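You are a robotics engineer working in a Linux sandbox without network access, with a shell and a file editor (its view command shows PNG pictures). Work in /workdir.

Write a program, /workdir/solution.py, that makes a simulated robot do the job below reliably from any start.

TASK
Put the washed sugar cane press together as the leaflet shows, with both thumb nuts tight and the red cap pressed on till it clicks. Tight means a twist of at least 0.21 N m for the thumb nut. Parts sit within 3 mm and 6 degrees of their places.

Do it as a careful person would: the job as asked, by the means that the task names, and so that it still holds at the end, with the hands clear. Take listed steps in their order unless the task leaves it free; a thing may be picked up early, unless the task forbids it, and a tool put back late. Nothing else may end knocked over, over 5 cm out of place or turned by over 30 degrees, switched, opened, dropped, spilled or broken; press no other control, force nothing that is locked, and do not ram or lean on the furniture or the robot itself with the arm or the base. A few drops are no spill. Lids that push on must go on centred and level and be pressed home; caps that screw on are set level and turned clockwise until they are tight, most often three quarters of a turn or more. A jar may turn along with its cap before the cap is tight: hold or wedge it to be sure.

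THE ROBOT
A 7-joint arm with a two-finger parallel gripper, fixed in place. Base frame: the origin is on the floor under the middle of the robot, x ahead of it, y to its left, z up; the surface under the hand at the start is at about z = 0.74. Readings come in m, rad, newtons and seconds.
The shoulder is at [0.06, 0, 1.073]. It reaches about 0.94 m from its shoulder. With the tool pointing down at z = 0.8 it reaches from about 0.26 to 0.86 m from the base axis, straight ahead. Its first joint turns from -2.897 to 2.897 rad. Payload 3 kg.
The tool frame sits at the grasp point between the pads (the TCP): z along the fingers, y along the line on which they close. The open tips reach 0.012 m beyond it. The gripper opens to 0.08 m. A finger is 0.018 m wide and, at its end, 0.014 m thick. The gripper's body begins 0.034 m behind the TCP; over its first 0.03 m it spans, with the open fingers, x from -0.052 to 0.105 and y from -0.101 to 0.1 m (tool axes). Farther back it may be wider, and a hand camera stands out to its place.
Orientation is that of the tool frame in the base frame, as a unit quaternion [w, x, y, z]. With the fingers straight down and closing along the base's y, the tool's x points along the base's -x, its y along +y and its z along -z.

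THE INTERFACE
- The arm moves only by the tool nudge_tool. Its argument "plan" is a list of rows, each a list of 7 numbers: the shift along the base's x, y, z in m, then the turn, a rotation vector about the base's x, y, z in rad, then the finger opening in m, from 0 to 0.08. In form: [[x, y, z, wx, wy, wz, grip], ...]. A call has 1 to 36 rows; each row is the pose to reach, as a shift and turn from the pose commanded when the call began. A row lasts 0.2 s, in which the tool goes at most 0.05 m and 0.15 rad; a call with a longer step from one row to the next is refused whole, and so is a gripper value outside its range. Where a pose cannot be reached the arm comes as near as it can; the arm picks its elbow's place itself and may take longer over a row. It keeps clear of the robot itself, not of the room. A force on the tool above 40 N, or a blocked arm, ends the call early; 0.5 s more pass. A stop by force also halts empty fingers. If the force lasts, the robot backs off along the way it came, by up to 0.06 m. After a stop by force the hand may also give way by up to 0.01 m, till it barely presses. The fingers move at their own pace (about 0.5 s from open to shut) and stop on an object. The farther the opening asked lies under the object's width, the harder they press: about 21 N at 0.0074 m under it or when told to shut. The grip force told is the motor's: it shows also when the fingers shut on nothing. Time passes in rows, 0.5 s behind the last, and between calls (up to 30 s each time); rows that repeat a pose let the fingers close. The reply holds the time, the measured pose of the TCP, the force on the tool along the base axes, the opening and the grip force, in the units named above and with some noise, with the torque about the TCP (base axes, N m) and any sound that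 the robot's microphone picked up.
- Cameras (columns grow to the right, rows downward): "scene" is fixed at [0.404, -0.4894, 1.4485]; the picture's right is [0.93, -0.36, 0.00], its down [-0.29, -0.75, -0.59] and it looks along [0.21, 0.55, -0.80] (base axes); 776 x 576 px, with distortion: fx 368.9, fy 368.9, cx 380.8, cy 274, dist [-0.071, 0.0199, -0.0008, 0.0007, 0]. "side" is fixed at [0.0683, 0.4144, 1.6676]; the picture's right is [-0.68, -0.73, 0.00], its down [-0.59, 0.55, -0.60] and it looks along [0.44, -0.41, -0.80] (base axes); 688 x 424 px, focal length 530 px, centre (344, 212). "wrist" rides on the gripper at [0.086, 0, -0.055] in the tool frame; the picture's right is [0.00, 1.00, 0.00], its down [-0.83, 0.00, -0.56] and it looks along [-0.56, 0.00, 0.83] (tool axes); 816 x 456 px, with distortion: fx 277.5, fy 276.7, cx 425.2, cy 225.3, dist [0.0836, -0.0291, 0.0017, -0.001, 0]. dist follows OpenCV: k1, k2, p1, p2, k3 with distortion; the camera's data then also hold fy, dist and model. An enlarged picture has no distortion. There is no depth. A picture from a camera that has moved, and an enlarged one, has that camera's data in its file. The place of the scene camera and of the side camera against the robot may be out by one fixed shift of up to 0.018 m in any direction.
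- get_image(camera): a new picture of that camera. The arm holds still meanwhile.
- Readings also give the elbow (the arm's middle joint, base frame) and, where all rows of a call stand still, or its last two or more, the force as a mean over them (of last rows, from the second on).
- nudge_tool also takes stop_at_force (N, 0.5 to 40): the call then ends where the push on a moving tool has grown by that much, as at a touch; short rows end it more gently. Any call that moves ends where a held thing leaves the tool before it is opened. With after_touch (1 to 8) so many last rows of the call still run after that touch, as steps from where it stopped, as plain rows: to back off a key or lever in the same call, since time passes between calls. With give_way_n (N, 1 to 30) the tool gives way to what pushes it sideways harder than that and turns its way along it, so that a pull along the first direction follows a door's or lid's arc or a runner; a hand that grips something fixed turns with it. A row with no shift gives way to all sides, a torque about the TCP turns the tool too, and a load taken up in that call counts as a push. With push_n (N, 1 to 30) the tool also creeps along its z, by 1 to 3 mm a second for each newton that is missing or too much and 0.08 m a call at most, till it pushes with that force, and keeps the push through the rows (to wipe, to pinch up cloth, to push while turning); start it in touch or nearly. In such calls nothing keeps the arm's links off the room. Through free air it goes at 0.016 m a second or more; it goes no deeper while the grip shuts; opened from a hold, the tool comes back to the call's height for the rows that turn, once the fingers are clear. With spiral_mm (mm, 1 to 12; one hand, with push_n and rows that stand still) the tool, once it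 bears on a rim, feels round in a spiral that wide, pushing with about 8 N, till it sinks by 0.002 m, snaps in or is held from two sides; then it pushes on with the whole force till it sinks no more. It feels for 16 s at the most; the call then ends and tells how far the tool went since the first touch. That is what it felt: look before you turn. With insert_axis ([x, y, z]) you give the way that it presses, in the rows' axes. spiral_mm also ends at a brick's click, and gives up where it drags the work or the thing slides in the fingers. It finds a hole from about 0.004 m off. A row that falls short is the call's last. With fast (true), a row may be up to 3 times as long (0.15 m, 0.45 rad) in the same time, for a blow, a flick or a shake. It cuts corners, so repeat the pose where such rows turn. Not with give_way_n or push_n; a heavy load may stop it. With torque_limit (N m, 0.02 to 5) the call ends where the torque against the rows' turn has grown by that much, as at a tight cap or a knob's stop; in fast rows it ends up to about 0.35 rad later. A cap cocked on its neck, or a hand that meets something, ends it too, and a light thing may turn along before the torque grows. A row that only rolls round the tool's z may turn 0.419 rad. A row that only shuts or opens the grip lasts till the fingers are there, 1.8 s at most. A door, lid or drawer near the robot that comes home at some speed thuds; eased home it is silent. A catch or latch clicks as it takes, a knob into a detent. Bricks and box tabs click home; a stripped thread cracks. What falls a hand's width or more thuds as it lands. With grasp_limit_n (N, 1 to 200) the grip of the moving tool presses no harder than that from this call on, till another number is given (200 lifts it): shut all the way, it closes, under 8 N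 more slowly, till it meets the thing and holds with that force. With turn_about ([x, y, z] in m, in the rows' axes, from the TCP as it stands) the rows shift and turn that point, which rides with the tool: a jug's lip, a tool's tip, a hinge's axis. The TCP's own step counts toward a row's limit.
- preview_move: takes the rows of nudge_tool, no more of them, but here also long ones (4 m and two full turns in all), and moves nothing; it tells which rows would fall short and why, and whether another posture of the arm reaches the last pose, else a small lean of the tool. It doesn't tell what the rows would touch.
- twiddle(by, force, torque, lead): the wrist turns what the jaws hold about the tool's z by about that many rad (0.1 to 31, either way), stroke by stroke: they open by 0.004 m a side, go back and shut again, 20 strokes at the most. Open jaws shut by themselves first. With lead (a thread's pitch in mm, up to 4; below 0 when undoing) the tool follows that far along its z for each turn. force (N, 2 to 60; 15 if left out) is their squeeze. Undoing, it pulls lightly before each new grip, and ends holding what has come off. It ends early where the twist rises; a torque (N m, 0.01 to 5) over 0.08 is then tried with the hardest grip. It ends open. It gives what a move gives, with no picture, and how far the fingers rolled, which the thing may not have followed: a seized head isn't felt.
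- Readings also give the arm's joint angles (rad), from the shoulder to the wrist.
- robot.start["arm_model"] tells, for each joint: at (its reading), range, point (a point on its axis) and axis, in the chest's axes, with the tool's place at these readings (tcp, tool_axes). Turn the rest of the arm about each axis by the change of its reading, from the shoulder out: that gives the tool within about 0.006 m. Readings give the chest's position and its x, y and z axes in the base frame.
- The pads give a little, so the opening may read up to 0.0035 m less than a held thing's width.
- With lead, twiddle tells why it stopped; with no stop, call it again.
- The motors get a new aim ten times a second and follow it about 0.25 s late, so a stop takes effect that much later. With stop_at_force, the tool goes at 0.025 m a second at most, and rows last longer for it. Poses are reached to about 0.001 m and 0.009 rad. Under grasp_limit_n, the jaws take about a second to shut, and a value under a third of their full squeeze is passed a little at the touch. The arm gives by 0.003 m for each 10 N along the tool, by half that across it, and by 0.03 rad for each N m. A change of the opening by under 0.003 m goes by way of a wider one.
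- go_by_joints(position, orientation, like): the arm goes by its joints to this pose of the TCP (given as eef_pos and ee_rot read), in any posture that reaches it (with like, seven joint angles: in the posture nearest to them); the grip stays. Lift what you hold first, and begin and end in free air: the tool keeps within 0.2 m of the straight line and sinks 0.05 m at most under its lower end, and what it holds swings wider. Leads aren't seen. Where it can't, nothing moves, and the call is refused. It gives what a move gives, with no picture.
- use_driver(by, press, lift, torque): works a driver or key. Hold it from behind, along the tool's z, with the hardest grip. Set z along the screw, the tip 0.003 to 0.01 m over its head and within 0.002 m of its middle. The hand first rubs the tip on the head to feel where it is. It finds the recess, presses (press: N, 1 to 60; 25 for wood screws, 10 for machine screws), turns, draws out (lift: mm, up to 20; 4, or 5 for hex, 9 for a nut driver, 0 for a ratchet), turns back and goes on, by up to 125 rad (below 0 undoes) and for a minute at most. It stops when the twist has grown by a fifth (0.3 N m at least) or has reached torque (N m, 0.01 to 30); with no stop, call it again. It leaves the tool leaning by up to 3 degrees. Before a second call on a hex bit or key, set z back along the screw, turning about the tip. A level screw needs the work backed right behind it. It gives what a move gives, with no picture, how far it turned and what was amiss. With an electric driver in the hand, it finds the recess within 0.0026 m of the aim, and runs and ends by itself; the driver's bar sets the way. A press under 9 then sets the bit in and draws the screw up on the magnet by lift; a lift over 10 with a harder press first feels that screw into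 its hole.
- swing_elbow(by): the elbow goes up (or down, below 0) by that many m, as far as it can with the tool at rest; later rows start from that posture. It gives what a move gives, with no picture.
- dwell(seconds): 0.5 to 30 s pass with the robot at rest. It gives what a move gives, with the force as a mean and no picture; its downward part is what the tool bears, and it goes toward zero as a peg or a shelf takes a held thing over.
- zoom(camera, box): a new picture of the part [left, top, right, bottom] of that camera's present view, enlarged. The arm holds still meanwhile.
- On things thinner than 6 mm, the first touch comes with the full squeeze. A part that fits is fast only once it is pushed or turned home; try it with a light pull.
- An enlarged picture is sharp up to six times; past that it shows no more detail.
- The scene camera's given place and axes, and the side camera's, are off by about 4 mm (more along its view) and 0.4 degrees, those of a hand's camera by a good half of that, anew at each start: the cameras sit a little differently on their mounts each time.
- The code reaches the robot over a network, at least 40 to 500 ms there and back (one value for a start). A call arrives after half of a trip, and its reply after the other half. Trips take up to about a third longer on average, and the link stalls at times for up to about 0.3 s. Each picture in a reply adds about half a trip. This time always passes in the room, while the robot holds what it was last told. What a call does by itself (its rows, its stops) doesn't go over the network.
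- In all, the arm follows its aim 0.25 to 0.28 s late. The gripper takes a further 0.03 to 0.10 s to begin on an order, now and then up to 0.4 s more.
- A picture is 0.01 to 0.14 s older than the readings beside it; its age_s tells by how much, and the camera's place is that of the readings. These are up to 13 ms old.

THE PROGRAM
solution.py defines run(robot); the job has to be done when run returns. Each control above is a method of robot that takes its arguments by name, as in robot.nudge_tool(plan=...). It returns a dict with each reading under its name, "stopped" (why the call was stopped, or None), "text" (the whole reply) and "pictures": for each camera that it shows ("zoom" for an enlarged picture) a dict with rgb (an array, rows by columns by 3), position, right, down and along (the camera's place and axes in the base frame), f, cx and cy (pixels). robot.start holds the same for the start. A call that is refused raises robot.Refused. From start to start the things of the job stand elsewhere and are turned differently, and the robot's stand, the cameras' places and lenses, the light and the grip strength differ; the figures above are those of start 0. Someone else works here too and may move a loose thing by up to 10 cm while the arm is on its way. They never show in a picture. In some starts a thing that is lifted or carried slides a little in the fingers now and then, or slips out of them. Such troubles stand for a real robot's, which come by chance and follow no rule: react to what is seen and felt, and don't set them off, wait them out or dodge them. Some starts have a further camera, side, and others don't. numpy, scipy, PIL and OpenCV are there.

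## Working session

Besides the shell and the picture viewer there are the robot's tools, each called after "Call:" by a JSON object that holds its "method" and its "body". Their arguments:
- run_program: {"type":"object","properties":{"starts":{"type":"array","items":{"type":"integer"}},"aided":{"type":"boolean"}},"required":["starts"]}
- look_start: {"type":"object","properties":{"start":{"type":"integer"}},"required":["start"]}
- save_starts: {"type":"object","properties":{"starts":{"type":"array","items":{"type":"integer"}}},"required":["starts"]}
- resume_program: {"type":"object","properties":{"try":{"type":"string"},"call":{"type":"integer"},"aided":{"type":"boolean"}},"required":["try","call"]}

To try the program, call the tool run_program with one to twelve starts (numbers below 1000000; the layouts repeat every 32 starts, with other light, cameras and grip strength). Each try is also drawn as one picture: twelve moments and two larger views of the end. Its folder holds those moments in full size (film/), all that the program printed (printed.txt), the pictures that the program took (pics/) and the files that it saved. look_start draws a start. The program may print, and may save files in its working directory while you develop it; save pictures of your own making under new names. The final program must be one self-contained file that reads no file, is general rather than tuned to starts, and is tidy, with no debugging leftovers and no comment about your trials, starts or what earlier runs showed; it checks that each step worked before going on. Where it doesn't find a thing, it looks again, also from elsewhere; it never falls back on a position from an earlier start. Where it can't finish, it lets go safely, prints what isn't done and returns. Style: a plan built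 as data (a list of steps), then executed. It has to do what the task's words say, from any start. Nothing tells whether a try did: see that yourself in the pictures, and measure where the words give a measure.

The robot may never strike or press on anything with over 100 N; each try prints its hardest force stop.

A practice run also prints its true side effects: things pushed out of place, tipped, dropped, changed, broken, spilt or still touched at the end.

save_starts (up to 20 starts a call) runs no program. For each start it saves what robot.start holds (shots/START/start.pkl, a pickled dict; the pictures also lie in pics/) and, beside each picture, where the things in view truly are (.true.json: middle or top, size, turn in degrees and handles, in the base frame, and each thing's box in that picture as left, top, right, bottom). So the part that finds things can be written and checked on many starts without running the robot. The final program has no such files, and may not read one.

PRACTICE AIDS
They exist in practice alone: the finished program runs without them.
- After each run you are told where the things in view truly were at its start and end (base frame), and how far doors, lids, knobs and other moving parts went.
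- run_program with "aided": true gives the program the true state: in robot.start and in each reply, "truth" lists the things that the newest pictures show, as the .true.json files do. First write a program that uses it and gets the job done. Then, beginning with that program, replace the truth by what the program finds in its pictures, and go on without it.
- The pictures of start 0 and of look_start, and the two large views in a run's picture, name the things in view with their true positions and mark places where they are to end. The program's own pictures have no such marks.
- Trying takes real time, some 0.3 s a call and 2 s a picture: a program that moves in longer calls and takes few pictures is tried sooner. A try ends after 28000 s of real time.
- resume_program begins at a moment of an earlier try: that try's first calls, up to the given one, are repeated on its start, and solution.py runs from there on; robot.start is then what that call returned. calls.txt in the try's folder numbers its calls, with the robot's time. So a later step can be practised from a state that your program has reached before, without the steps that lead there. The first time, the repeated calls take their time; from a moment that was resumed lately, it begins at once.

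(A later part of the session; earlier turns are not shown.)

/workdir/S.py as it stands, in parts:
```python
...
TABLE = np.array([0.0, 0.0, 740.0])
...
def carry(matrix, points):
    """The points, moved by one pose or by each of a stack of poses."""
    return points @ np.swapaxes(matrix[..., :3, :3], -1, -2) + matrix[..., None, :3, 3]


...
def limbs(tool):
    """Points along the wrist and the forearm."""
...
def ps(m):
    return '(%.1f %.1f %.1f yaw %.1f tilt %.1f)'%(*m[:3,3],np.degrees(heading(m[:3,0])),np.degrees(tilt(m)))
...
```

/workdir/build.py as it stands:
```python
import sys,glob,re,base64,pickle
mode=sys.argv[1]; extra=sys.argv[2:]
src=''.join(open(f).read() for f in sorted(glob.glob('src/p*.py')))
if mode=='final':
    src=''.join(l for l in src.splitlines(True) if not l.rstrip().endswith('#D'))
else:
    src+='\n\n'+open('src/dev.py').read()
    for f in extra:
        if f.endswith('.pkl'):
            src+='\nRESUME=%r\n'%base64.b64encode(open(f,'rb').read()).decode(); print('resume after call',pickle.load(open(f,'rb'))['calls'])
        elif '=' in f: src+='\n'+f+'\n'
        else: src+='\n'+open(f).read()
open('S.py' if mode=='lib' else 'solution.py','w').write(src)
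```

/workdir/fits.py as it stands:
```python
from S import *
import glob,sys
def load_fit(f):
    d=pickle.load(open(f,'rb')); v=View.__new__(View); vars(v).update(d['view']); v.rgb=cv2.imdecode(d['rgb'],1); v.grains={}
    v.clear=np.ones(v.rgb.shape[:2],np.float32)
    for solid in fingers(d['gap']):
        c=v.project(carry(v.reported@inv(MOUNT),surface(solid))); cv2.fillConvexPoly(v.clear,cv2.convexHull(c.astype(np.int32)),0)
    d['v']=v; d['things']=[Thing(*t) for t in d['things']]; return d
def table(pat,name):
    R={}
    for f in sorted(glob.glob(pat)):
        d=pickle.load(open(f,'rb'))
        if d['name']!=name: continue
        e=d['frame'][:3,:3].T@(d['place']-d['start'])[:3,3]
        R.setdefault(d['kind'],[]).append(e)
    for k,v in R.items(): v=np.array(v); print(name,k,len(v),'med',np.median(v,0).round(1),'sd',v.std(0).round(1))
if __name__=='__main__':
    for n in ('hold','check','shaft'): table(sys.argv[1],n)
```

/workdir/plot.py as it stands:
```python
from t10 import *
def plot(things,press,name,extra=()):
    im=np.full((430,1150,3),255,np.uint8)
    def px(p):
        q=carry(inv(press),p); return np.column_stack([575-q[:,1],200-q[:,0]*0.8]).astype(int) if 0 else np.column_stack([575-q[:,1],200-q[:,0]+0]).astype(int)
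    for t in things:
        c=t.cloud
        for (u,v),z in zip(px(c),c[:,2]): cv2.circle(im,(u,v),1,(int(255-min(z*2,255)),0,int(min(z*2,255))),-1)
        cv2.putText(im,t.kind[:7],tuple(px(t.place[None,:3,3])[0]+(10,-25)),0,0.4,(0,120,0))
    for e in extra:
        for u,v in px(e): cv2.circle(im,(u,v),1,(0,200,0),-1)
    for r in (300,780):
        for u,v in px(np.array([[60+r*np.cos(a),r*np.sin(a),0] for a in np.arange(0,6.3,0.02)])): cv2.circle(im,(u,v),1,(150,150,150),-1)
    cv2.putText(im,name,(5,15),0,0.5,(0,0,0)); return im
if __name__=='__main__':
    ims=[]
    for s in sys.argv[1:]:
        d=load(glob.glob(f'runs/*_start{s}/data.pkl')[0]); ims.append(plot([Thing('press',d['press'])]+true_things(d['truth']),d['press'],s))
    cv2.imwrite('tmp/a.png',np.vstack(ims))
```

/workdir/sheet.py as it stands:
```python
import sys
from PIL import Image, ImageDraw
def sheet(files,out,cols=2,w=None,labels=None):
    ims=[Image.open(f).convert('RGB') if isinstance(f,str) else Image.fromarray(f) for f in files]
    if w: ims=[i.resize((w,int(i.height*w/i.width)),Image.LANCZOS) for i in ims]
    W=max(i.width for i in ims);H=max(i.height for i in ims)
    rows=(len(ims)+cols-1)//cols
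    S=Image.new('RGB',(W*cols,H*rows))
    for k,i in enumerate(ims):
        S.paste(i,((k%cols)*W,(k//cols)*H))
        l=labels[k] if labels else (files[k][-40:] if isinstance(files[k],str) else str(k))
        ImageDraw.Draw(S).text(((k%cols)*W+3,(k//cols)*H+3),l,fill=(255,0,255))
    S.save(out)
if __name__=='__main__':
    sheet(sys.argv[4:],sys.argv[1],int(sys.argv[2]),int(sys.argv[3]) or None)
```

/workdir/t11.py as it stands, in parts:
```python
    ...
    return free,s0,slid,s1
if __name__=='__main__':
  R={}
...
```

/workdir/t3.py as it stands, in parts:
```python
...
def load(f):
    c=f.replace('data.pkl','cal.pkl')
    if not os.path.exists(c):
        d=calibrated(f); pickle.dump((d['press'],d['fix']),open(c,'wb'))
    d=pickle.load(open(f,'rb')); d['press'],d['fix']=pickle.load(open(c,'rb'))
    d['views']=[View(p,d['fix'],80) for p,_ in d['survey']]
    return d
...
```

Call:
{"method": "run_program", "body": {"starts": [4,6,8,13,33,34,35,37,39,41,46,47], "aided": true}}

```text
start 4: the program ran to its end; ended at 488 s after 251 calls; force stops 0; side effects: press gear0 on the floor; picture: runs/016_start4/film.png
truly, at the start (base frame, m): juice strainer middle [0.585, 0.14, 0.751], turned 20.0 degrees; bronze bushing middle [0.779, 0.194, 0.751], turned 24.0 degrees; bronze bushing middle [0.686, 0.162, 0.751], turned -83.0 degrees; bronze bushing middle [0.665, 0.36, 0.751], turned 14.0 degrees; short roller middle [0.273, 0.289, 0.793], turned -20.0 degrees; short roller middle [0.599, 0.46, 0.793], turned 171.0 degrees; long roller middle [0.36, 0.266, 0.802], turned 29.0 degrees; top plate middle [0.326, 0.423, 0.746], turned -53.0 degrees; gear middle [0.604, -0.031, 0.747], turned 104.0 degrees; gear middle [0.727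, -0.11, 0.747], turned -154.0 degrees; gear middle [0.776, 0.083, 0.747], turned 93.0 degrees; crank middle [0.18, 0.413, 0.771], turned -3.0 degrees; thumb nut middle [0.495, 0.156, 0.746], turned -159.0 degrees; thumb nut middle [0.42, 0.22, 0.746], turned -68.0 degrees; crank cap middle [0.903, 0.092, 0.748], turned 50.0 degrees; roller holder middle [0.361, 0.544, 0.75], turned -45.0 degrees
truly, at the end (base frame, m): juice strainer middle [0.502, 0.262, 0.792], turned -62.0 degrees; bronze bushing middle [0.589, 0.298, 0.793], turned 48.0 degrees; bronze bushing middle [0.538, 0.349, 0.793], turned -82.0 degrees; bronze bushing middle [0.54, 0.3, 0.793], turned 4.0 degrees; short roller middle [0.589, 0.298, 0.839], turned -42.0 degrees; short roller middle [0.538, 0.349, 0.839], turned -155.0 degrees; long roller middle [0.54, 0.3, 0.848], turned 79.0 degrees; top plate middle [0.552, 0.312, 0.867], turned -45.0 degrees; gear middle [0.597, 0.122, 0.747], turned 152.0 degrees; gear middle [0.596, 0.276, 0.9], turned -43.0 degrees; gear middle [1.32, -1.797, 0.025], turned 134.0 degrees; crank middle [0.358, 0.325, 0.771], turned -56.0 degrees; thumb nut middle [0.614, 0.249, 0.886], turned -130.0 degrees; thumb nut middle [0.504, 0.338, 0.786], turned -73.0 degrees; crank cap middle [0.704, 0.178, 0.748], turned -39.0 degrees; leaflet middle [0.802, 0.474, 0.873], turned -45.0 degrees

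start 6: the program ran to its end; ended at 499 s after 279 calls; force stops 0; side effects: none; picture: runs/016_start6/film.png
truly, at the start (base frame, m): juice strainer middle [0.526, -0.1, 0.751], turned -82.0 degrees; bronze bushing middle [0.626, -0.043, 0.751], turned -174.0 degrees; bronze bushing middle [0.623, -0.142, 0.751], turned -99.0 degrees; bronze bushing middle [0.718, -0.234, 0.751], turned -66.0 degrees; short roller middle [0.48, 0.076, 0.793], turned 65.0 degrees; short roller middle [0.728, 0.311, 0.793], turned -133.0 degrees; long roller middle [0.724, 0.527, 0.802], turned 27.0 degrees; top plate middle [0.515, 0.453, 0.746], turned -117.0 degrees; gear middle [0.516, -0.307, 0.747], turned 103.0 degrees; gear middle [0.823, -0.255, 0.747], turned 174.0 degrees; gear middle [0.695, -0.097, 0.747], turned -158.0 degrees; crank middle [0.398, 0.337, 0.771], turned 96.0 degrees; thumb nut middle [0.421, 0.229, 0.746], turned -38.0 degrees; thumb nut middle [0.454, -0.011, 0.746], turned -110.0 degrees; crank cap middle [0.542, -0.186, 0.748], turned 133.0 degrees
truly, at the end (base frame, m): juice strainer middle [0.54, 0.13, 0.792], turned -112.0 degrees; bronze bushing middle [0.594, 0.13, 0.793], turned 135.0 degrees; bronze bushing middle [0.626, 0.166, 0.793], turned -58.0 degrees; bronze bushing middle [0.627, 0.094, 0.793], turned 14.0 degrees; short roller middle [0.626, 0.165, 0.839], turned 96.0 degrees; short roller middle [0.627, 0.095, 0.839], turned -150.0 degrees; long roller middle [0.594, 0.131, 0.848], turned 37.0 degrees; top plate middle [0.55, 0.29, 0.779], turned -106.0 degrees; gear middle [0.516, -0.305, 0.747], turned 104.0 degrees; gear middle [0.642, -0.102, 0.747], turned 115.0 degrees; gear middle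 [0.669, -0.028, 0.747], turned -141.0 degrees; crank middle [0.477, 0.346, 0.752], turned -126.0 degrees; thumb nut middle [0.488, 0.169, 0.746], turned -9.0 degrees; thumb nut middle [0.54, 0.114, 0.809], turned -108.0 degrees; crank cap middle [0.542, -0.184, 0.748], turned 134.0 degrees; leaflet middle [0.899, 0.235, 0.873], turned -91.0 degrees

start 8: the program ran to its end; ended at 371 s after 176 calls; force stops 0; side effects: none; picture: runs/016_start8/film.png
truly, at the start (base frame, m): juice strainer middle [0.773, -0.465, 0.751], turned 169.0 degrees; bronze bushing middle [0.467, -0.158, 0.751], turned 103.0 degrees; bronze bushing middle [0.579, -0.346, 0.751], turned -162.0 degrees; bronze bushing middle [0.484, -0.329, 0.751], turned 143.0 degrees; short roller middle [0.772, 0.01, 0.793], turned 52.0 degrees; short roller middle [0.82, 0.149, 0.793], turned -122.0 degrees; long roller middle [0.427, 0.178, 0.802], turned -53.0 degrees; top plate middle [0.556, 0.244, 0.746], turned -78.0 degrees; gear middle [0.682, -0.311, 0.747], turned 15.0 degrees; gear middle [0.498, -0.444, 0.747], turned -99.0 degrees; gear middle [0.756, -0.115, 0.747], turned -7.0 degrees; crank middle [0.489, -0.073, 0.771], turned -174.0 degrees; thumb nut middle [0.607, -0.271, 0.746], turned 144.0 degrees; thumb nut middle [0.628, -0.625, 0.746], turned -4.0 degrees; crank cap middle [0.516, -0.136, 0.748], turned -124.0 degrees
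truly, at the end (base frame, m): juice strainer middle [0.589, -0.12, 0.792], turned 172.0 degrees; bronze bushing middle [0.644, -0.121, 0.793], turned 163.0 degrees; bronze bushing middle [0.677, -0.085, 0.793], turned -83.0 degrees; bronze bushing middle [0.676, -0.157, 0.793], turned -116.0 degrees; short roller middle [0.734, -0.078, 0.763], turned 178.0 degrees; short roller middle [0.796, 0.097, 0.793], turned -127.0 degrees; long roller middle [0.492, -0.035, 0.763], turned -123.0 degrees; top plate middle [0.557, 0.24, 0.746], turned -78.0 degrees; gear middle [0.682, -0.311, 0.747], turned 15.0 degrees; gear middle [0.498, -0.444, 0.747], turned -99.0 degrees; gear middle [0.762, -0.122, 0.747], turned -15.0 degrees; crank middle [0.495, -0.093, 0.771], turned 171.0 degrees; thumb nut middle [0.607, -0.271, 0.746], turned 144.0 degrees; thumb nut middle [0.628, -0.625, 0.746], turned -4.0 degrees; crank cap middle [0.516, -0.136, 0.748], turned -124.0 degrees; leaflet middle [0.933, -0.132, 0.873], turned -94.0 degrees

start 13: the program ran to its end; ended at 334 s after 140 calls; force stops 0; side effects: press roller2 on the floor; picture: runs/016_start13/film.png
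truly, at the start (base frame, m): juice strainer middle [0.356, -0.382, 0.751], turned 43.0 degrees; bronze bushing middle [0.413, -0.129, 0.751], turned 156.0 degrees; bronze bushing middle [0.422, -0.348, 0.751], turned -20.0 degrees; bronze bushing middle [0.369, -0.04, 0.751], turned 153.0 degrees; short roller middle [0.656, 0.073, 0.793], turned -118.0 degrees; short roller middle [0.428, 0.17, 0.793], turned 101.0 degrees; long roller middle [0.638, -0.002, 0.802], turned -30.0 degrees; top plate middle [0.335, 0.122, 0.746], turned -82.0 degrees; gear middle [0.801, -0.291, 0.747], turned -28.0 degrees; gear middle [0.492, -0.231, 0.747], turned 161.0 degrees; gear middle [0.706, -0.236, 0.747], turned -46.0 degrees; crank middle [0.43, 0.377, 0.771], turned -24.0 degrees; thumb nut middle [0.583, -0.204, 0.746], turned -23.0 degrees; thumb nut middle [0.682, -0.125, 0.746], turned 22.0 degrees; crank cap middle [0.443, -0.072, 0.748], turned 159.0 degrees; roller holder middle [0.59, 0.28, 0.75], turned -90.0 degrees
truly, at the end (base frame, m): juice strainer middle [0.382, -0.306, 0.751], turned 46.0 degrees; bronze bushing middle [0.543, -0.022, 0.801], turned -166.0 degrees; bronze bushing middle [0.524, -0.045, 0.792], turned -109.0 degrees; bronze bushing middle [0.441, -0.171, 0.751], turned 148.0 degrees; short roller middle [0.524, 0.024, 0.807], turned -102.0 degrees; short roller middle [0.496, -2.79, 0.022], turned 104.0 degrees; long roller middle [0.483, -0.111, 0.803], turned -179.0 degrees; top plate middle [0.335, 0.122, 0.746], turned -82.0 degrees; gear middle [0.801, -0.291, 0.747], turned -28.0 degrees; gear middle [0.492, -0.231, 0.747], turned 161.0 degrees; gear middle [0.706, -0.236, 0.747], turned -46.0 degrees; crank middle [0.43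, 0.377, 0.771], turned -24.0 degrees; thumb nut middle [0.583, -0.204, 0.746], turned -23.0 degrees; thumb nut middle [0.682, -0.125, 0.746], turned 22.0 degrees; crank cap middle [0.418, -0.109, 0.748], turned -94.0 degrees; leaflet middle [0.834, 0.062, 0.873], turned -91.0 degrees

start 33: the program ran to its end; ended at 308 s after 140 calls; force stops 0; side effects: none; picture: runs/016_start33/film.png
truly, at the start (base frame, m): juice strainer middle [0.666, -0.039, 0.751], turned -176.0 degrees; bronze bushing middle [0.803, 0.311, 0.751], turned 78.0 degrees; bronze bushing middle [0.503, 0.21, 0.751], turned -119.0 degrees; bronze bushing middle [0.355, 0.316, 0.751], turned 30.0 degrees; short roller middle [0.051, 0.625, 0.793], turned 124.0 degrees; short roller middle [0.293, 0.293, 0.793], turned 138.0 degrees; long roller middle [0.477, 0.556, 0.802], turned -146.0 degrees; top plate middle [0.103, 0.461, 0.746], turned 138.0 degrees; gear middle [0.558, 0.433, 0.747], turned 111.0 degrees; gear middle [0.654, 0.238, 0.747], turned 178.0 degrees; gear middle [0.569, 0.136, 0.747], turned 29.0 degrees; crank middle [0.225, 0.53, 0.771], turned 122.0 degrees; thumb nut middle [0.717, 0.097, 0.746], turned -60.0 degrees; thumb nut middle [0.424, 0.14, 0.746], turned -5.0 degrees; crank cap middle [0.479, 0.094, 0.748], turned -33.0 degrees; roller holder middle [0.29, 0.615, 0.75], turned -45.0 degrees
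truly, at the end (base frame, m): juice strainer middle [0.489, 0.248, 0.8], turned -170.0 degrees; bronze bushing middle [0.55, 0.359, 0.792], turned 170.0 degrees; bronze bushing middle [0.479, 0.341, 0.791], turned -106.0 degrees; bronze bushing middle [0.358, 0.318, 0.751], turned 31.0 degrees; short roller middle [0.381, 0.513, 0.762], turned 136.0 degrees; short roller middle [0.294, 0.294, 0.793], turned 125.0 degrees; long roller middle [0.583, 0.513, 0.762], turned 39.0 degrees; top plate middle [0.103, 0.461, 0.746], turned 138.0 degrees; gear middle [0.558, 0.433, 0.747], turned 111.0 degrees; gear middle [0.654, 0.238, 0.747], turned 178.0 degrees; gear middle [0.569, 0.136, 0.747], turned 29.0 degrees; crank middle [0.225, 0.53, 0.771], turned 122.0 degrees; thumb nut middle [0.717, 0.097, 0.746], turned -60.0 degrees; thumb nut middle [0.424, 0.14, 0.746], turned -5.0 degrees; crank cap middle [0.479, 0.094, 0.748], turned -33.0 degrees; leaflet middle [0.695, 0.571, 0.873], turned -43.0 degrees

start 34: the program ran to its end; ended at 328 s after 140 calls; force stops 0; side effects: none; picture: runs/016_start34/film.png
truly, at the start (base frame, m): juice strainer middle [0.596, 0.09, 0.751], turned -123.0 degrees; bronze bushing middle [0.304, -0.045, 0.751], turned 116.0 degrees; bronze bushing middle [0.638, -0.012, 0.751], turned 152.0 degrees; bronze bushing middle [0.59, 0.157, 0.751], turned 83.0 degrees; short roller middle [0.661, 0.501, 0.793], turned -50.0 degrees; short roller middle [0.637, 0.375, 0.793], turned -103.0 degrees; long roller middle [0.371, 0.499, 0.802], turned -84.0 degrees; top plate middle [0.443, 0.47, 0.746], turned -90.0 degrees; gear middle [0.58, -0.116, 0.747], turned 143.0 degrees; gear middle [0.454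, -0.17, 0.747], turned -30.0 degrees; gear middle [0.355, 0.121, 0.747], turned 40.0 degrees; crank middle [0.336, 0.33, 0.771], turned 170.0 degrees; thumb nut middle [0.524, 0.083, 0.746], turned -36.0 degrees; thumb nut middle [0.429, 0.03, 0.746], turned -122.0 degrees; crank cap middle [0.73, -0.116, 0.748], turned 53.0 degrees
truly, at the end (base frame, m): juice strainer middle [0.588, 0.098, 0.751], turned -130.0 degrees; bronze bushing middle [0.585, 0.179, 0.751], turned -165.0 degrees; bronze bushing middle [0.627, 0.013, 0.751], turned 156.0 degrees; bronze bushing middle [0.456, 0.322, 0.792], turned 112.0 degrees; short roller middle [0.648, 0.195, 0.763], turned 85.0 degrees; short roller middle [0.66, 0.336, 0.763], turned 79.0 degrees; long roller middle [0.414, 0.42, 0.801], turned -93.0 degrees; top plate middle [0.443, 0.47, 0.746], turned -90.0 degrees; gear middle [0.58, -0.116, 0.747], turned 143.0 degrees; gear middle [0.454, -0.17, 0.747], turned -30.0 degrees; gear middle [0.355, 0.121, 0.747], turned 40.0 degrees; crank middle [0.336, 0.33, 0.771], turned 170.0 degrees; thumb nut middle [0.524, 0.083, 0.746], turned -36.0 degrees; thumb nut middle [0.429, 0.03, 0.746], turned -122.0 degrees; crank cap middle [0.73, -0.116, 0.748], turned 53.0 degrees; leaflet middle [0.816, 0.137, 0.873], turned -91.0 degrees

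start 35: the program ran to its end; ended at 369 s after 184 calls; force stops 0; side effects: none; picture: runs/016_start35/film.png
truly, at the start (base frame, m): juice strainer middle [0.726, 0.096, 0.751], turned -155.0 degrees; bronze bushing middle [0.677, -0.013, 0.751], turned -166.0 degrees; bronze bushing middle [0.784, 0.335, 0.751], turned 22.0 degrees; bronze bushing middle [0.701, 0.314, 0.751], turned 44.0 degrees; short roller middle [0.381, 0.302, 0.793], turned -103.0 degrees; short roller middle [0.482, 0.688, 0.793], turned -166.0 degrees; long roller middle [0.232, 0.391, 0.802], turned -164.0 degrees; top plate middle [0.316, 0.502, 0.746], turned -42.0 degrees; gear middle [0.82, 0.202, 0.747], turned -105.0 degrees; gear middle [0.647, 0.16, 0.747], turned 34.0 degrees; gear middle [0.516, 0.525, 0.747], turned -170.0 degrees; crank middle [0.242, 0.472, 0.771], turned -45.0 degrees; thumb nut middle [0.549, 0.116, 0.746], turned 48.0 degrees; thumb nut middle [0.447, 0.243, 0.746], turned 93.0 degrees; crank cap middle [0.618, 0.066, 0.748], turned -107.0 degrees; roller holder middle [0.361, 0.615, 0.75], turned -45.0 degrees
truly, at the end (base frame, m): juice strainer middle [0.502, 0.332, 0.792], turned -166.0 degrees; bronze bushing middle [0.538, 0.419, 0.793], turned -100.0 degrees; bronze bushing middle [0.589, 0.368, 0.793], turned 101.0 degrees; bronze bushing middle [0.541, 0.37, 0.793], turned -25.0 degrees; short roller middle [0.462, 0.403, 0.803], turned -60.0 degrees; short roller middle [0.403, 0.531, 0.764], turned -73.0 degrees; long roller middle [0.41, 0.343, 0.763], turned -118.0 degrees; top plate middle [0.307, 0.5, 0.746], turned -54.0 degrees; gear middle [0.82, 0.202, 0.747], turned -105.0 degrees; gear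 middle [0.647, 0.16, 0.747], turned 34.0 degrees; gear middle [0.516, 0.525, 0.747], turned -170.0 degrees; crank middle [0.242, 0.472, 0.771], turned -45.0 degrees; thumb nut middle [0.549, 0.116, 0.746], turned 48.0 degrees; thumb nut middle [0.447, 0.243, 0.746], turned 93.0 degrees; crank cap middle [0.618, 0.066, 0.748], turned -107.0 degrees; leaflet middle [0.787, 0.557, 0.873], turned -42.0 degrees

start 37: the program ran to its end; ended at 409 s after 161 calls; force stops 0; side effects: none; picture: runs/016_start37/film.png
truly, at the start (base frame, m): juice strainer middle [0.487, -0.146, 0.751], turned 137.0 degrees; bronze bushing middle [0.615, -0.382, 0.751], turned 167.0 degrees; bronze bushing middle [0.558, -0.47, 0.751], turned 68.0 degrees; bronze bushing middle [0.485, -0.374, 0.751], turned 93.0 degrees; short roller middle [0.466, 0.209, 0.793], turned -39.0 degrees; short roller middle [0.555, 0.348, 0.793], turned -126.0 degrees; long roller middle [0.495, -0.012, 0.802], turned 47.0 degrees; top plate middle [0.654, 0.196, 0.746], turned -91.0 degrees; gear middle [0.83, -0.165, 0.747], turned 53.0 degrees; gear middle [0.817, -0.424, 0.747], turned 165.0 degrees; gear middle [0.646, -0.238, 0.747], turned 42.0 degrees; crank middle [0.557, 0.202, 0.771], turned -77.0 degrees; thumb nut middle [0.586, -0.131, 0.746], turned 164.0 degrees; thumb nut middle [0.771, -0.499, 0.746], turned 39.0 degrees; crank cap middle [0.565, -0.371, 0.748], turned -71.0 degrees
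truly, at the end (base frame, m): juice strainer middle [0.64, -0.071, 0.793], turned 99.0 degrees; bronze bushing middle [0.694, -0.07, 0.793], turned -73.0 degrees; bronze bushing middle [0.727, -0.106, 0.793], turned -179.0 degrees; bronze bushing middle [0.727, -0.034, 0.793], turned 162.0 degrees; short roller middle [0.631, -0.027, 0.809], turned -101.0 degrees; short roller middle [0.589, 0.258, 0.762], turned -149.0 degrees; long roller middle [0.498, -0.013, 0.802], turned 48.0 degrees; top plate middle [0.655, 0.196, 0.746], turned -92.0 degrees; gear middle [0.83, -0.165, 0.747], turned 53.0 degrees; gear middle [0.817, -0.424, 0.747], turned 165.0 degrees; gear middle [0.646, -0.238, 0.747], turned 42.0 degrees; crank middle [0.557, 0.202, 0.771], turned -77.0 degrees; thumb nut middle [0.586, -0.131, 0.746], turned 164.0 degrees; thumb nut middle [0.771, -0.499, 0.746], turned 39.0 degrees; crank cap middle [0.565, -0.371, 0.748], turned -71.0 degrees; leaflet middle [1.002, -0.011, 0.873], turned -89.0 degrees

start 39: the program ran to its end; ended at 334 s after 155 calls; force stops 1, the hardest at 40 N; side effects: none; picture: runs/016_start39/film.png
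truly, at the start (base frame, m): juice strainer middle [0.681, 0.191, 0.751], turned -177.0 degrees; bronze bushing middle [0.458, 0.499, 0.751], turned -42.0 degrees; bronze bushing middle [0.646, 0.453, 0.751], turned 176.0 degrees; bronze bushing middle [0.444, 0.401, 0.751], turned 7.0 degrees; short roller middle [0.262, 0.781, 0.793], turned 48.0 degrees; short roller middle [0.315, 0.726, 0.793], turned 82.0 degrees; long roller middle [0.345, 0.644, 0.802], turned -18.0 degrees; top plate middle [0.097, 0.675, 0.746], turned 134.0 degrees; gear middle [0.562, 0.117, 0.747], turned -143.0 degrees; gear middle [0.536, 0.235, 0.747], turned -108.0 degrees; gear middle [0.39, 0.17, 0.747], turned -64.0 degrees; crank middle [-0.009, 0.626, 0.771], turned -144.0 degrees; thumb nut middle [0.343, 0.27, 0.746], turned 80.0 degrees; thumb nut middle [0.202, 0.438, 0.746], turned 90.0 degrees; crank cap middle [0.246, 0.402, 0.748], turned -112.0 degrees
truly, at the end (base frame, m): juice strainer middle [0.289, 0.474, 0.792], turned 173.0 degrees; bronze bushing middle [0.328, 0.512, 0.793], turned -169.0 degrees; bronze bushing middle [0.377, 0.509, 0.793], turned -125.0 degrees; bronze bushing middle [0.326, 0.561, 0.793], turned -3.0 degrees; short roller middle [0.439, 0.624, 0.767], turned -127.0 degrees; short roller middle [0.235, 0.642, 0.762], turned 114.0 degrees; long roller middle [0.393, 0.572, 0.762], turned 45.0 degrees; top plate middle [0.169, 0.622, 0.766], turned 83.0 degrees; gear middle [0.562, 0.117, 0.747], turned -143.0 degrees; gear middle [0.536, 0.235, 0.747], turned -108.0 degrees; gear middle [0.39, 0.17, 0.747], turned -64.0 degrees; crank middle [-0.009, 0.626, 0.771], turned -144.0 degrees; thumb nut middle [0.343, 0.27, 0.746],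 turned 80.0 degrees; thumb nut middle [0.202, 0.438, 0.746], turned 90.0 degrees; crank cap middle [0.246, 0.402, 0.748], turned -112.0 degrees; leaflet middle [0.551, 0.764, 0.873], turned -41.0 degrees

start 41: the program ran to its end; ended at 399 s after 193 calls; force stops 0; side effects: none; picture: runs/016_start41/film.png
truly, at the start (base frame, m): juice strainer middle [0.538, -0.172, 0.751], turned -68.0 degrees; bronze bushing middle [0.853, -0.114, 0.751], turned 116.0 degrees; bronze bushing middle [0.523, -0.005, 0.751], turned 56.0 degrees; bronze bushing middle [0.766, -0.18, 0.751], turned -2.0 degrees; short roller middle [0.495, 0.09, 0.793], turned -170.0 degrees; short roller middle [0.823, 0.45, 0.793], turned 3.0 degrees; long roller middle [0.84, 0.236, 0.802], turned 33.0 degrees; top plate middle [0.612, 0.328, 0.746], turned -92.0 degrees; gear middle [0.481, -0.293, 0.747], turned -129.0 degrees; gear middle [0.676, -0.19, 0.747], turned -111.0 degrees; gear middle [0.799, 0.071, 0.747], turned -172.0 degrees; crank middle [0.503, 0.28, 0.771], turned 128.0 degrees; thumb nut middle [0.746, -0.239, 0.746], turned -7.0 degrees; thumb nut middle [0.876, -0.296, 0.746], turned -1.0 degrees; crank cap middle [0.658, -0.379, 0.748], turned -48.0 degrees
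truly, at the end (base frame, m): juice strainer middle [0.64, -0.02, 0.792], turned -72.0 degrees; bronze bushing middle [0.726, -0.057, 0.793], turned 155.0 degrees; bronze bushing middle [0.726, 0.016, 0.793], turned 153.0 degrees; bronze bushing middle [0.694, -0.02, 0.793], turned -135.0 degrees; short roller middle [0.737, -0.02, 0.81], turned -115.0 degrees; short roller middle [0.46, 0.271, 0.762], turned 37.0 degrees; long roller middle [0.634, -0.086, 0.803], turned -62.0 degrees; top plate middle [0.709, -0.023, 0.889], turned -90.0 degrees; gear middle [0.481, -0.293, 0.747], turned -129.0 degrees; gear middle [0.676, -0.19, 0.747], turned -111.0 degrees; gear middle [0.799, 0.071, 0.747], turned -172.0 degrees; crank middle [0.47, 0.234, 0.77], turned 174.0 degrees; thumb nut middle [0.746, -0.239, 0.746], turned -7.0 degrees; thumb nut middle [0.876, -0.296, 0.746], turned -1.0 degrees; crank cap middle [0.658, -0.379, 0.748], turned -48.0 degrees; leaflet middle [1.002, -0.012, 0.873], turned -91.0 degrees

start 46: the program crashed; ended at 326 s after 142 calls; force stops 0; side effects: none; picture: runs/016_start46/film.png
truly, at the start (base frame, m): juice strainer middle [0.647, 0.493, 0.751], turned -4.0 degrees; bronze bushing middle [0.482, 0.217, 0.751], turned -32.0 degrees; bronze bushing middle [0.501, 0.312, 0.751], turned 48.0 degrees; bronze bushing middle [0.824, 0.183, 0.751], turned -126.0 degrees; short roller middle [0.57, 0.628, 0.793], turned -96.0 degrees; short roller middle [0.244, 0.454, 0.793], turned 103.0 degrees; long roller middle [0.344, 0.363, 0.802], turned -33.0 degrees; top plate middle [0.24, 0.666, 0.746], turned -45.0 degrees; gear middle [0.662, 0.209, 0.747], turned 98.0 degrees; gear middle [0.571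, 0.278, 0.747], turned -16.0 degrees; gear middle [0.852, 0.321, 0.747], turned -73.0 degrees; crank middle [0.189, 0.562, 0.771], turned -63.0 degrees; thumb nut middle [0.631, 0.117, 0.746], turned 114.0 degrees; thumb nut middle [0.699, 0.436, 0.746], turned 109.0 degrees; crank cap middle [0.664, 0.347, 0.748], turned -133.0 degrees
truly, at the end (base frame, m): juice strainer middle [0.467, 0.439, 0.793], turned 42.0 degrees; bronze bushing middle [0.502, 0.526, 0.793], turned 6.0 degrees; bronze bushing middle [0.505, 0.477, 0.793], turned 100.0 degrees; bronze bushing middle [0.553, 0.474, 0.793], turned -22.0 degrees; short roller middle [0.555, 0.475, 0.84], turned -100.0 degrees; short roller middle [0.464, 0.508, 0.802], turned 85.0 degrees; long roller middle [0.508, 0.458, 0.841], turned -41.0 degrees; top plate middle [0.242, 0.668, 0.746], turned -44.0 degrees; gear middle [0.662, 0.209, 0.747], turned 98.0 degrees; gear middle [0.571, 0.278, 0.747], turned -16.0 degrees; gear middle [0.852, 0.321, 0.747], turned -73.0 degrees; crank middle [0.189, 0.562, 0.771], turned -63.0 degrees; thumb nut middle [0.631, 0.117, 0.746], turned 114.0 degrees; thumb nut middle [0.699, 0.436, 0.746], turned 109.0 degrees; crank cap middle [0.664, 0.347, 0.748], turned -133.0 degrees; roller holder middle [0.325, 0.721, 0.75], turned -45.0 degrees
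Traceback (most recent call last):
  File "solution.py", line 1480, in run
    job.survey(); job.survey(); arm.picture('scene')
    ~~~~~~~~~~^^
  File "solution.py", line 1125, in survey
    self.travel(next(filter(reachable, tools), within_reach(tools[0])), 80, floor=280)
    ~~~~~~~~~~~^^^^^^^^^^^^^^^^^^^^^^^^^^^^^^^^^^^^^^^^^^^^^^^^^^^^^^^^^^^^^^^^^^^^^^^
  File "solution.py", line 1074, in travel
    raise Trouble(f"the arm was held up on its way ({stopped})")
<run_path>.Trouble: the arm was held up on its way (fell short)

start 47: the program ran to its end; ended at 474 s after 207 calls; force stops 0; side effects: press roller2 on the floor; picture: runs/016_start47/film.png
truly, at the start (base frame, m): juice strainer middle [0.556, -0.231, 0.751], turned 3.0 degrees; bronze bushing middle [0.728, -0.167, 0.751], turned 100.0 degrees; bronze bushing middle [0.571, -0.331, 0.751], turned -84.0 degrees; bronze bushing middle [0.62, -0.371, 0.751], turned 128.0 degrees; short roller middle [0.442, -0.014, 0.793], turned 24.0 degrees; short roller middle [0.824, 0.212, 0.762], turned 95.0 degrees; long roller middle [0.725, 0.036, 0.802], turned -2.0 degrees; top plate middle [0.566, 0.238, 0.746], turned -81.0 degrees; gear middle [0.51, -0.445, 0.747], turned 80.0 degrees; gear middle [0.742, -0.352, 0.747], turned 49.0 degrees; gear middle [0.43, -0.123, 0.747], turned -157.0 degrees; crank middle [0.451, 0.202, 0.771], turned 132.0 degrees; thumb nut middle [0.367, -0.21, 0.746], turned -179.0 degrees; thumb nut middle [0.558, -0.554, 0.746], turned -121.0 degrees; crank cap middle [0.369, -0.287, 0.748], turned 121.0 degrees
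truly, at the end (base frame, m): juice strainer middle [0.54, -0.07, 0.792], turned -87.0 degrees; bronze bushing middle [0.594, -0.07, 0.793], turned 114.0 degrees; bronze bushing middle [0.627, -0.034, 0.793], turned -3.0 degrees; bronze bushing middle [0.626, -0.106, 0.793], turned -143.0 degrees; short roller middle [0.427, -0.022, 0.763], turned 88.0 degrees; short roller middle [0.347, 0.072, 0.023], turned -60.0 degrees; long roller middle [0.595, -0.07, 0.849], turned 3.0 degrees; top plate middle [0.613, -0.068, 0.889], turned -88.0 degrees; gear middle [0.51, -0.445, 0.747], turned 80.0 degrees; gear middle [0.742, -0.352, 0.747], turned 49.0 degrees; gear middle [0.43, -0.123, 0.747], turned -157.0 degrees; crank middle [0.446, 0.204, 0.771], turned 129.0 degrees; thumb nut middle [0.367, -0.21, 0.746], turned -179.0 degrees; thumb nut middle [0.558, -0.554, 0.746], turned -121.0 degrees; crank cap middle [0.369, -0.287, 0.748], turned 121.0 degrees; leaflet middle [0.908, -0.149, 0.873], turned -93.0 degrees
```

```bash
cd /workdir
cat > drops.py <<'E'
from S import *
import glob,sys
NAMES={'juice strainer':'strainer','bronze bushing':'bushing','top plate':'plate','thumb nut':'nut','crank cap':'cap'}
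def truth_of(d):
    T=[]
    for lst in d['truth']:
        for t in lst or []:
            c=1000*np.array(t['centre'])-TABLE
            if not any(n==t['name'] and norm(c-c0)<6 for n,c0,_ in T): T.append((t['name'],c,t))
    return T
if __name__=='__main__':
  for f in sorted(glob.glob('runs/016*/drops.pkl')):
    d=pickle.load(open(f,'rb')); P=inv(d['press']); T=truth_of(d); o=[]
    for kind,pl in d['dropped']:
        c=[(norm((c-pl[:3,3])[:2]),c,t) for n,c,t in T if NAMES.get(n,n)==kind]
        if not c: o.append(kind+' GONE'); continue
        _,c,t=min(c,key=lambda x:x[0])
        o.append('%s %s>%s t%d'%(kind[:7],(P@pl)[:3,3].round().astype(int).tolist(),carry(P,c[None])[0].round().astype(int).tolist(),t['tilt']))
    print(f[14:16],'; '.join(o).replace(', ',','))
E
python3 build.py lib; python3 drops.py; grep -B3 -A3 "TROUBLE" runs/016*/log.txt | grep TROUBLE | cut -c1-150; tail -5 runs/016_start46/log.txt | cut -c1-250; grep -B3 -A2 "40 N\|over 40\|force on" runs/016_start39/log.txt | cut -c1-220 | head
```

```text
13 straine [-162,-250,25]>[-177,-286,11] t0; bushing [-16,0,83]>[-17,-1,61] t20; bushing [-7,-20,120]>[-17,-1,61] t20; bushing [-110,-144,61]>[-118,-151,11] t0; short r [32,47,80]>[-36,44,67] t106; short r [16,-36,77]>[-36,44,67] t106; long ro [-16,0,77]>[-76,-91,63] t90
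33 straine [-84,-61,75]>[-90,-101,60] t0; bushing [-119,38,68]>[-133,41,11] t0; bushing [-19,-14,104]>[-31,-29,51] t0; bushing [47,-87,144]>[32,-66,52] t74; short r [-169,65,45]>[-195,70,53] t0; short r [-53,205,98]>[22,162,22] t90; long ro [81,89,64]>[164,19,22] t90
34 straine [68,-124,105]>[77,-132,11] t0; bushing [4,-16,93]>[74,-51,11] t180; bushing [105,-187,98]>[116,-217,11] t0; bushing [16,-36,157]>[74,-51,11] t180; short r [35,54,79]>[149,106,23] t90; short r [41,20,77]>[137,-35,23] t90; long ro [-102,189,36]>[-97,190,61] t18
35 short r [16,36,83]>[-48,78,63] t90; short r [-26,202,110]>[1,210,24] t87; long ro [-158,164,42]>[-128,72,23] t90; plate [-79,252,87]>[-89,256,6] t0
37 short r [16,36,146]>[-79,44,69] t79; short r [-132,361,17]>[-120,329,22] t90; long ro [-193,52,21]>[-212,58,62] t0
39 short r [71,98,141]>[10,159,22] t90; plate [-41,172,116]>[-51,191,26] t18
4/ nut [-20,81,166]>[-15,53,46] t0; nut [0,-88,156]>[-1,-88,146] t0; gear [-13,-80,175]>[5,-56,160] t1; gear [-109,-140,111]>[-103,-165,7] t0; gear [16,-36,178]>[5,-56,160] t1; crank [-112,174,116]>[-127,147,31] t0; cap [-27,-105,165]>[12,-202,8] t180
41 short r [-13,45,116]>[26,0,70] t120; short r [-139,410,36]>[-250,292,22] t90; long ro [-16,0,84]>[-77,-65,63] t90; plate [0,0,184]>[-2,-3,149] t0
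47 short r [-10,39,84]>[-184,47,23] t90; short r [-94,256,38]>[-264,140,-717] t90; long ro [-16,0,77]>[-16,-1,109] t0; plate [0,0,184]>[2,1,149] t2
6/ plate [0,0,196]>[-61,160,39] t18; nut [-61,-3,192]>[-71,-17,69] t0; nut [-126,36,88]>[-123,38,6] t0; gear [45,-135,163]>[59,-158,7] t0; gear [-85,-409,30]>[-93,-436,7] t0; gear [36,-106,166]>[59,-158,7] t0; crank [-124,89,130]>[-135,215,12] t90; cap [-64,-289,31]>[-68,-315,8] t0
8/ short r [73,92,71]>[75,42,23] t90; short r [121,187,28]>[137,217,53] t0; long ro [-16,0,83]>[-167,85,23] t90; plate [-97,339,53]>[-102,360,6] t0
runs/016_start37/log.txt:TROUBLE the fingers met something on their way down to the plate
runs/016_start39/log.txt:TROUBLE the arm was held up on its way (stopped in row 14: the force on the tool passed its limit at 40 N (the readings are f
runs/016_start39/log.txt:TROUBLE the long roller is not where it was seen
   #137 t311 nu 2 (310.1 619.1 210.0 roll 67.2 lean 0.3,0.5) w79.9 F-0,-1,-0.6 T0.01,0.01,-0.04 q0.7,0.6,-1.0 
   #138 t317 nu 25 (664.1 154.1 313.9 roll 55.7 lean -13.6,8.9) w79.9 F1,0,-0.3 T0.04,-0.01,0.00 q0.2,0.2,-0.8 
   #140 t322 nu 14 (479.8 337.7 316.2 roll 31.4 lean -8.4,13.7) w79.9 F1,0,0.4 T0.01,0.00,0.00 q0.4,0.4,-0.4 
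   skew [0.38, -0.33, -0.25]
   #142 t326 nu 14 (293.3 526.0 316.0 roll 4.0 lean -1.2,16.1) w79.9 F-0,-1,0.2 T-0.01,0.02,0.00 q0.7,0.6,0.0 
   #99 t194 nu 2 (262.1 780.4 121.8 roll 9.5 lean 1.6,-9.5) w28.4 F0,0,0.6 T0.01,-0.04,-0.01 q1.2,0.2,-0.1 
   #100 t196 nu 6 stop_=6 (262.2 781.3 99.7 roll 9.5 lean 1.6,-9.5) w28.4 F-1,-0,1.1 T0.03,0.01,0.05 q1.2,0.2,-0.1 
   #101 t197 nu 3 (262.4 781.1 99.7 roll 9.5 lean 1.6,-9.5) w11.0 F2,-0,-0.2 T0.02,0.00,0.00 q1.2,0.2,-0.1 
   #102 t201 nu 14 (416.8 598.0 143.1 roll 21.0 lean 3.6,-8.5) w11.0 F1,0,-3.9 T0.00,-0.01,0.02 q0.8,0.2,-0.3 stops so far: 1, the hardest at 40 N | stopped in row 14: the force on the tool passed its limit at 40 N (the 
TROUBLE the arm was held up on its way (stopped in row 14: the force on the tool passed its limit at 40 N (the readings are from after the stop); the commanded pose is now the measured one)
   #103 t202 nu 3 (416.9 598.0 142.6 roll 20.9 lean 3.6,-8.6) w80.0 F-1,1,0.7 T0.00,-0.03,-0.01 q0.8,0.2,-0.3 stops so far: 1, the hardest at 40 N
   #104 t203 nu 2 (417.1 598.5 208.7 roll 20.9 lean 3.6,-8.6) w80.0 F0,0,-0.9 T0.01,0.03,-0.03 q0.8,0.3,-0.3 stops so far: 1, the hardest at 40 N
 grip long roller (346.0 641.8 102.0 roll 8.8 lean 0.0,-0.0) [0.0, 0.0, 102.0] 29 1.02 False
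   #105 t206 nu 9 (348.5 642.5 162.1 roll 8.7 lean 0.1,-0.2) w29.6 F0,0,-0.4 T-0.01,-0.02,0.01 q1.0,0.2,-0.1 stops so far: 1, the hardest at 40 N
  fit15 inspect 0.10 d [5.76, 6.44, 0.0] rot [0.0, 0.0, -0.0] (351.7 648.3 0.0 yaw 44.8 tilt 0.0)
```

```bash
cd /workdir && python3 sheet.py tmp/a.png 3 600 runs/016_start{4,6,13,33,34,35,37,41,47}/tray2.jpg
```

```text
(no output)
```

View /workdir/tmp/a.png

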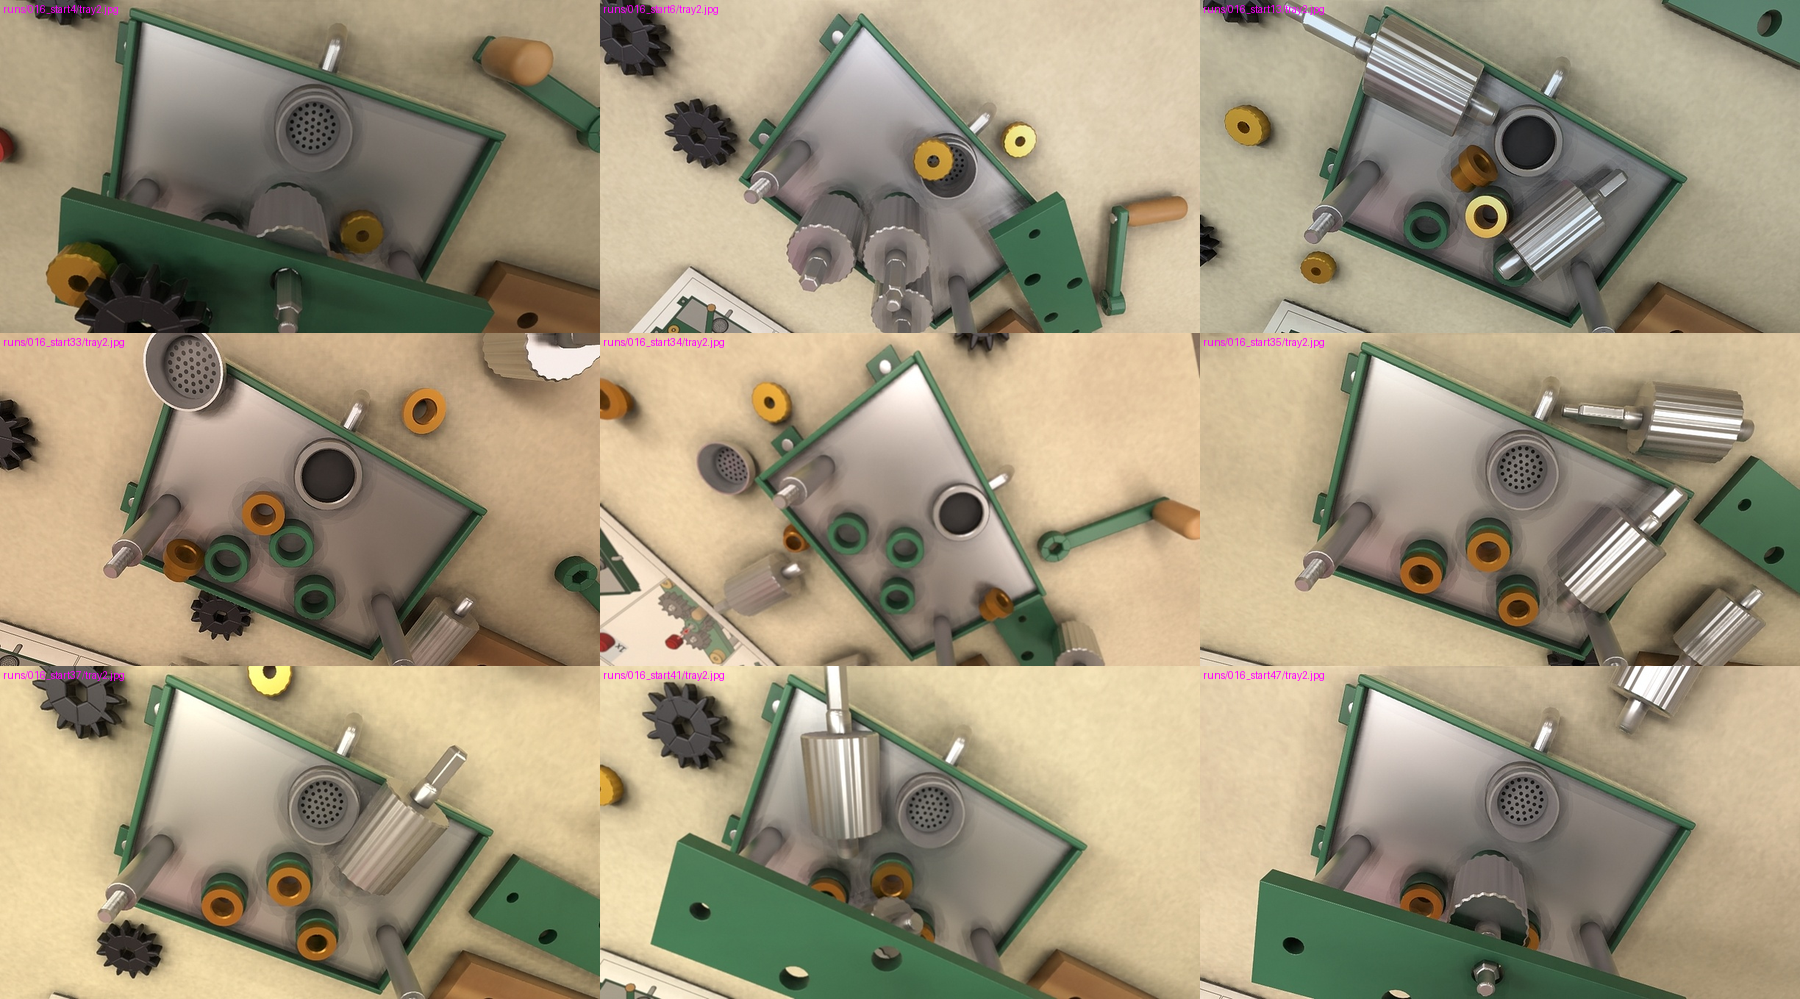

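```bash
cd /workdir && grep -B12 "#102 " runs/016_start39/log.txt | cut -c1-150 | grep -v "nu 2\|skew"; grep "found" runs/016_start39/log.txt | head -1; tail -3 runs/016_start46/calls.txt | cut -c1-200; tail -4 runs/016_start46/log.txt | cut -c1-300; ls runs/016_start39/film; cat > tmp/c.py <<'E'
import sys; sys.path.insert(0,'.')
from plot import *
from fits import load_fit
d=load_fit('runs/016_start39/fit014.pkl'); print(d['kind'],d['name'])
T=d['things']; P=T[0].place
for t in T:
    if t.kind in('leaflet','long roller','short roller'): print(t.kind,ps(inv(P)@t.place))
cv2.imwrite('tmp/b.png',plot(T,P,'39',[np.array([[416.8,598,0]])]))
E
python3 tmp/c.py; python3 sheet.py tmp/a.png 1 1100 tmp/b.png runs/016_start39/tray2.jpg
```

```text
DROP short roller 6 13 [70.66, 98.35, 140.96]
   #94 t186 nu 1 (325.4 560.4 239.8 roll 60.2 lean 0.3,-0.1) w80.1 F-0,-1,-0.5 T-0.02,0.00,-0.02 q0.7,0.4,-0.9 
 grip short roller (263.5 779.5 99.0 roll 9.4 lean 1.6,-9.9) [0.0, 0.0, 99.0] 29 1.69 (417.8 599.9 0.0 yaw 40.0 tilt 0.0)
   #95 t190 nu 13 (263.1 778.9 157.4 roll 9.6 lean 1.6,-9.5) w28.4 F1,1,-0.5 T-0.03,0.00,0.02 q1.2,0.2,-0.1 
  fit14 inspect 0.76 d [-1.28, 0.22, 0.0] rot [0.0, 0.0, -0.0] (262.2 779.8 0.0 yaw 44.8 tilt 0.0)
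 grip short roller (262.2 779.8 99.0 roll 9.3 lean 1.6,-9.9) [0.0, 0.0, 99.0] 29 1.69 (417.8 599.9 0.0 yaw 40.0 tilt 0.0)
   #97 t192 nu 3 (261.1 778.3 122.3 roll 9.4 lean 1.6,-9.5) w28.4 F1,-1,-0.7 T0.01,-0.01,0.01 q1.2,0.2,-0.1 
   #100 t196 nu 6 stop_=6 (262.2 781.3 99.7 roll 9.5 lean 1.6,-9.5) w28.4 F-1,-0,1.1 T0.03,0.01,0.05 q1.2,0.2,-0.1 
   #101 t197 nu 3 (262.4 781.1 99.7 roll 9.5 lean 1.6,-9.5) w11.0 F2,-0,-0.2 T0.02,0.00,0.00 q1.2,0.2,-0.1 
   #102 t201 nu 14 (416.8 598.0 143.1 roll 21.0 lean 3.6,-8.5) w11.0 F1,0,-3.9 T0.00,-0.01,0.02 q0.8,0.2,-0.3 stops so far: 1, the hardest at 40 N | s
  found carton 890,435; leaflet 470,668 L; holder 148,755; plate 96,674; crank 28,652; gear 534,232; gear 389,168; gear 561,115; cap 245,401; bushing 645,450; bushing 443,400; bushing 458,498; nut 342,268; nut 202,437; straine 679,187; short r 263,779; short r 315,724; long ro 345,641
140 321.6 s nudge_tool
141 322.1 s get_image
142 326.2 s nudge_tool
   #138 t317 nu 25 (664.1 154.1 313.9 roll 55.7 lean -13.6,8.9) w79.9 F1,0,-0.3 T0.04,-0.01,0.00 q0.2,0.2,-0.8 
   #140 t322 nu 14 (479.8 337.7 316.2 roll 31.4 lean -8.4,13.7) w79.9 F1,0,0.4 T0.01,0.00,0.00 q0.4,0.4,-0.4 
   skew [0.38, -0.33, -0.25]
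   #142 t326 nu 14 (293.3 526.0 316.0 roll 4.0 lean -1.2,16.1) w79.9 F-0,-1,0.2 T-0.01,0.02,0.00 q0.7,0.6,0.0 
00_0s.png
01_22s.png
02_36s.png
03_56s.png
04_95s.png
05_123s.png
06_137s.png
07_165s.png
08_193s.png
09_232s.png
10_276s.png
11_334s.png
short roller inspect
leaflet (196.2 11.7 -0.0 yaw 3.1 tilt 60.0)
short roller (127.0 236.2 0.0 yaw -0.0 tilt 0.0)
long roller (88.5 80.4 0.0 yaw -0.0 tilt 0.0)
```

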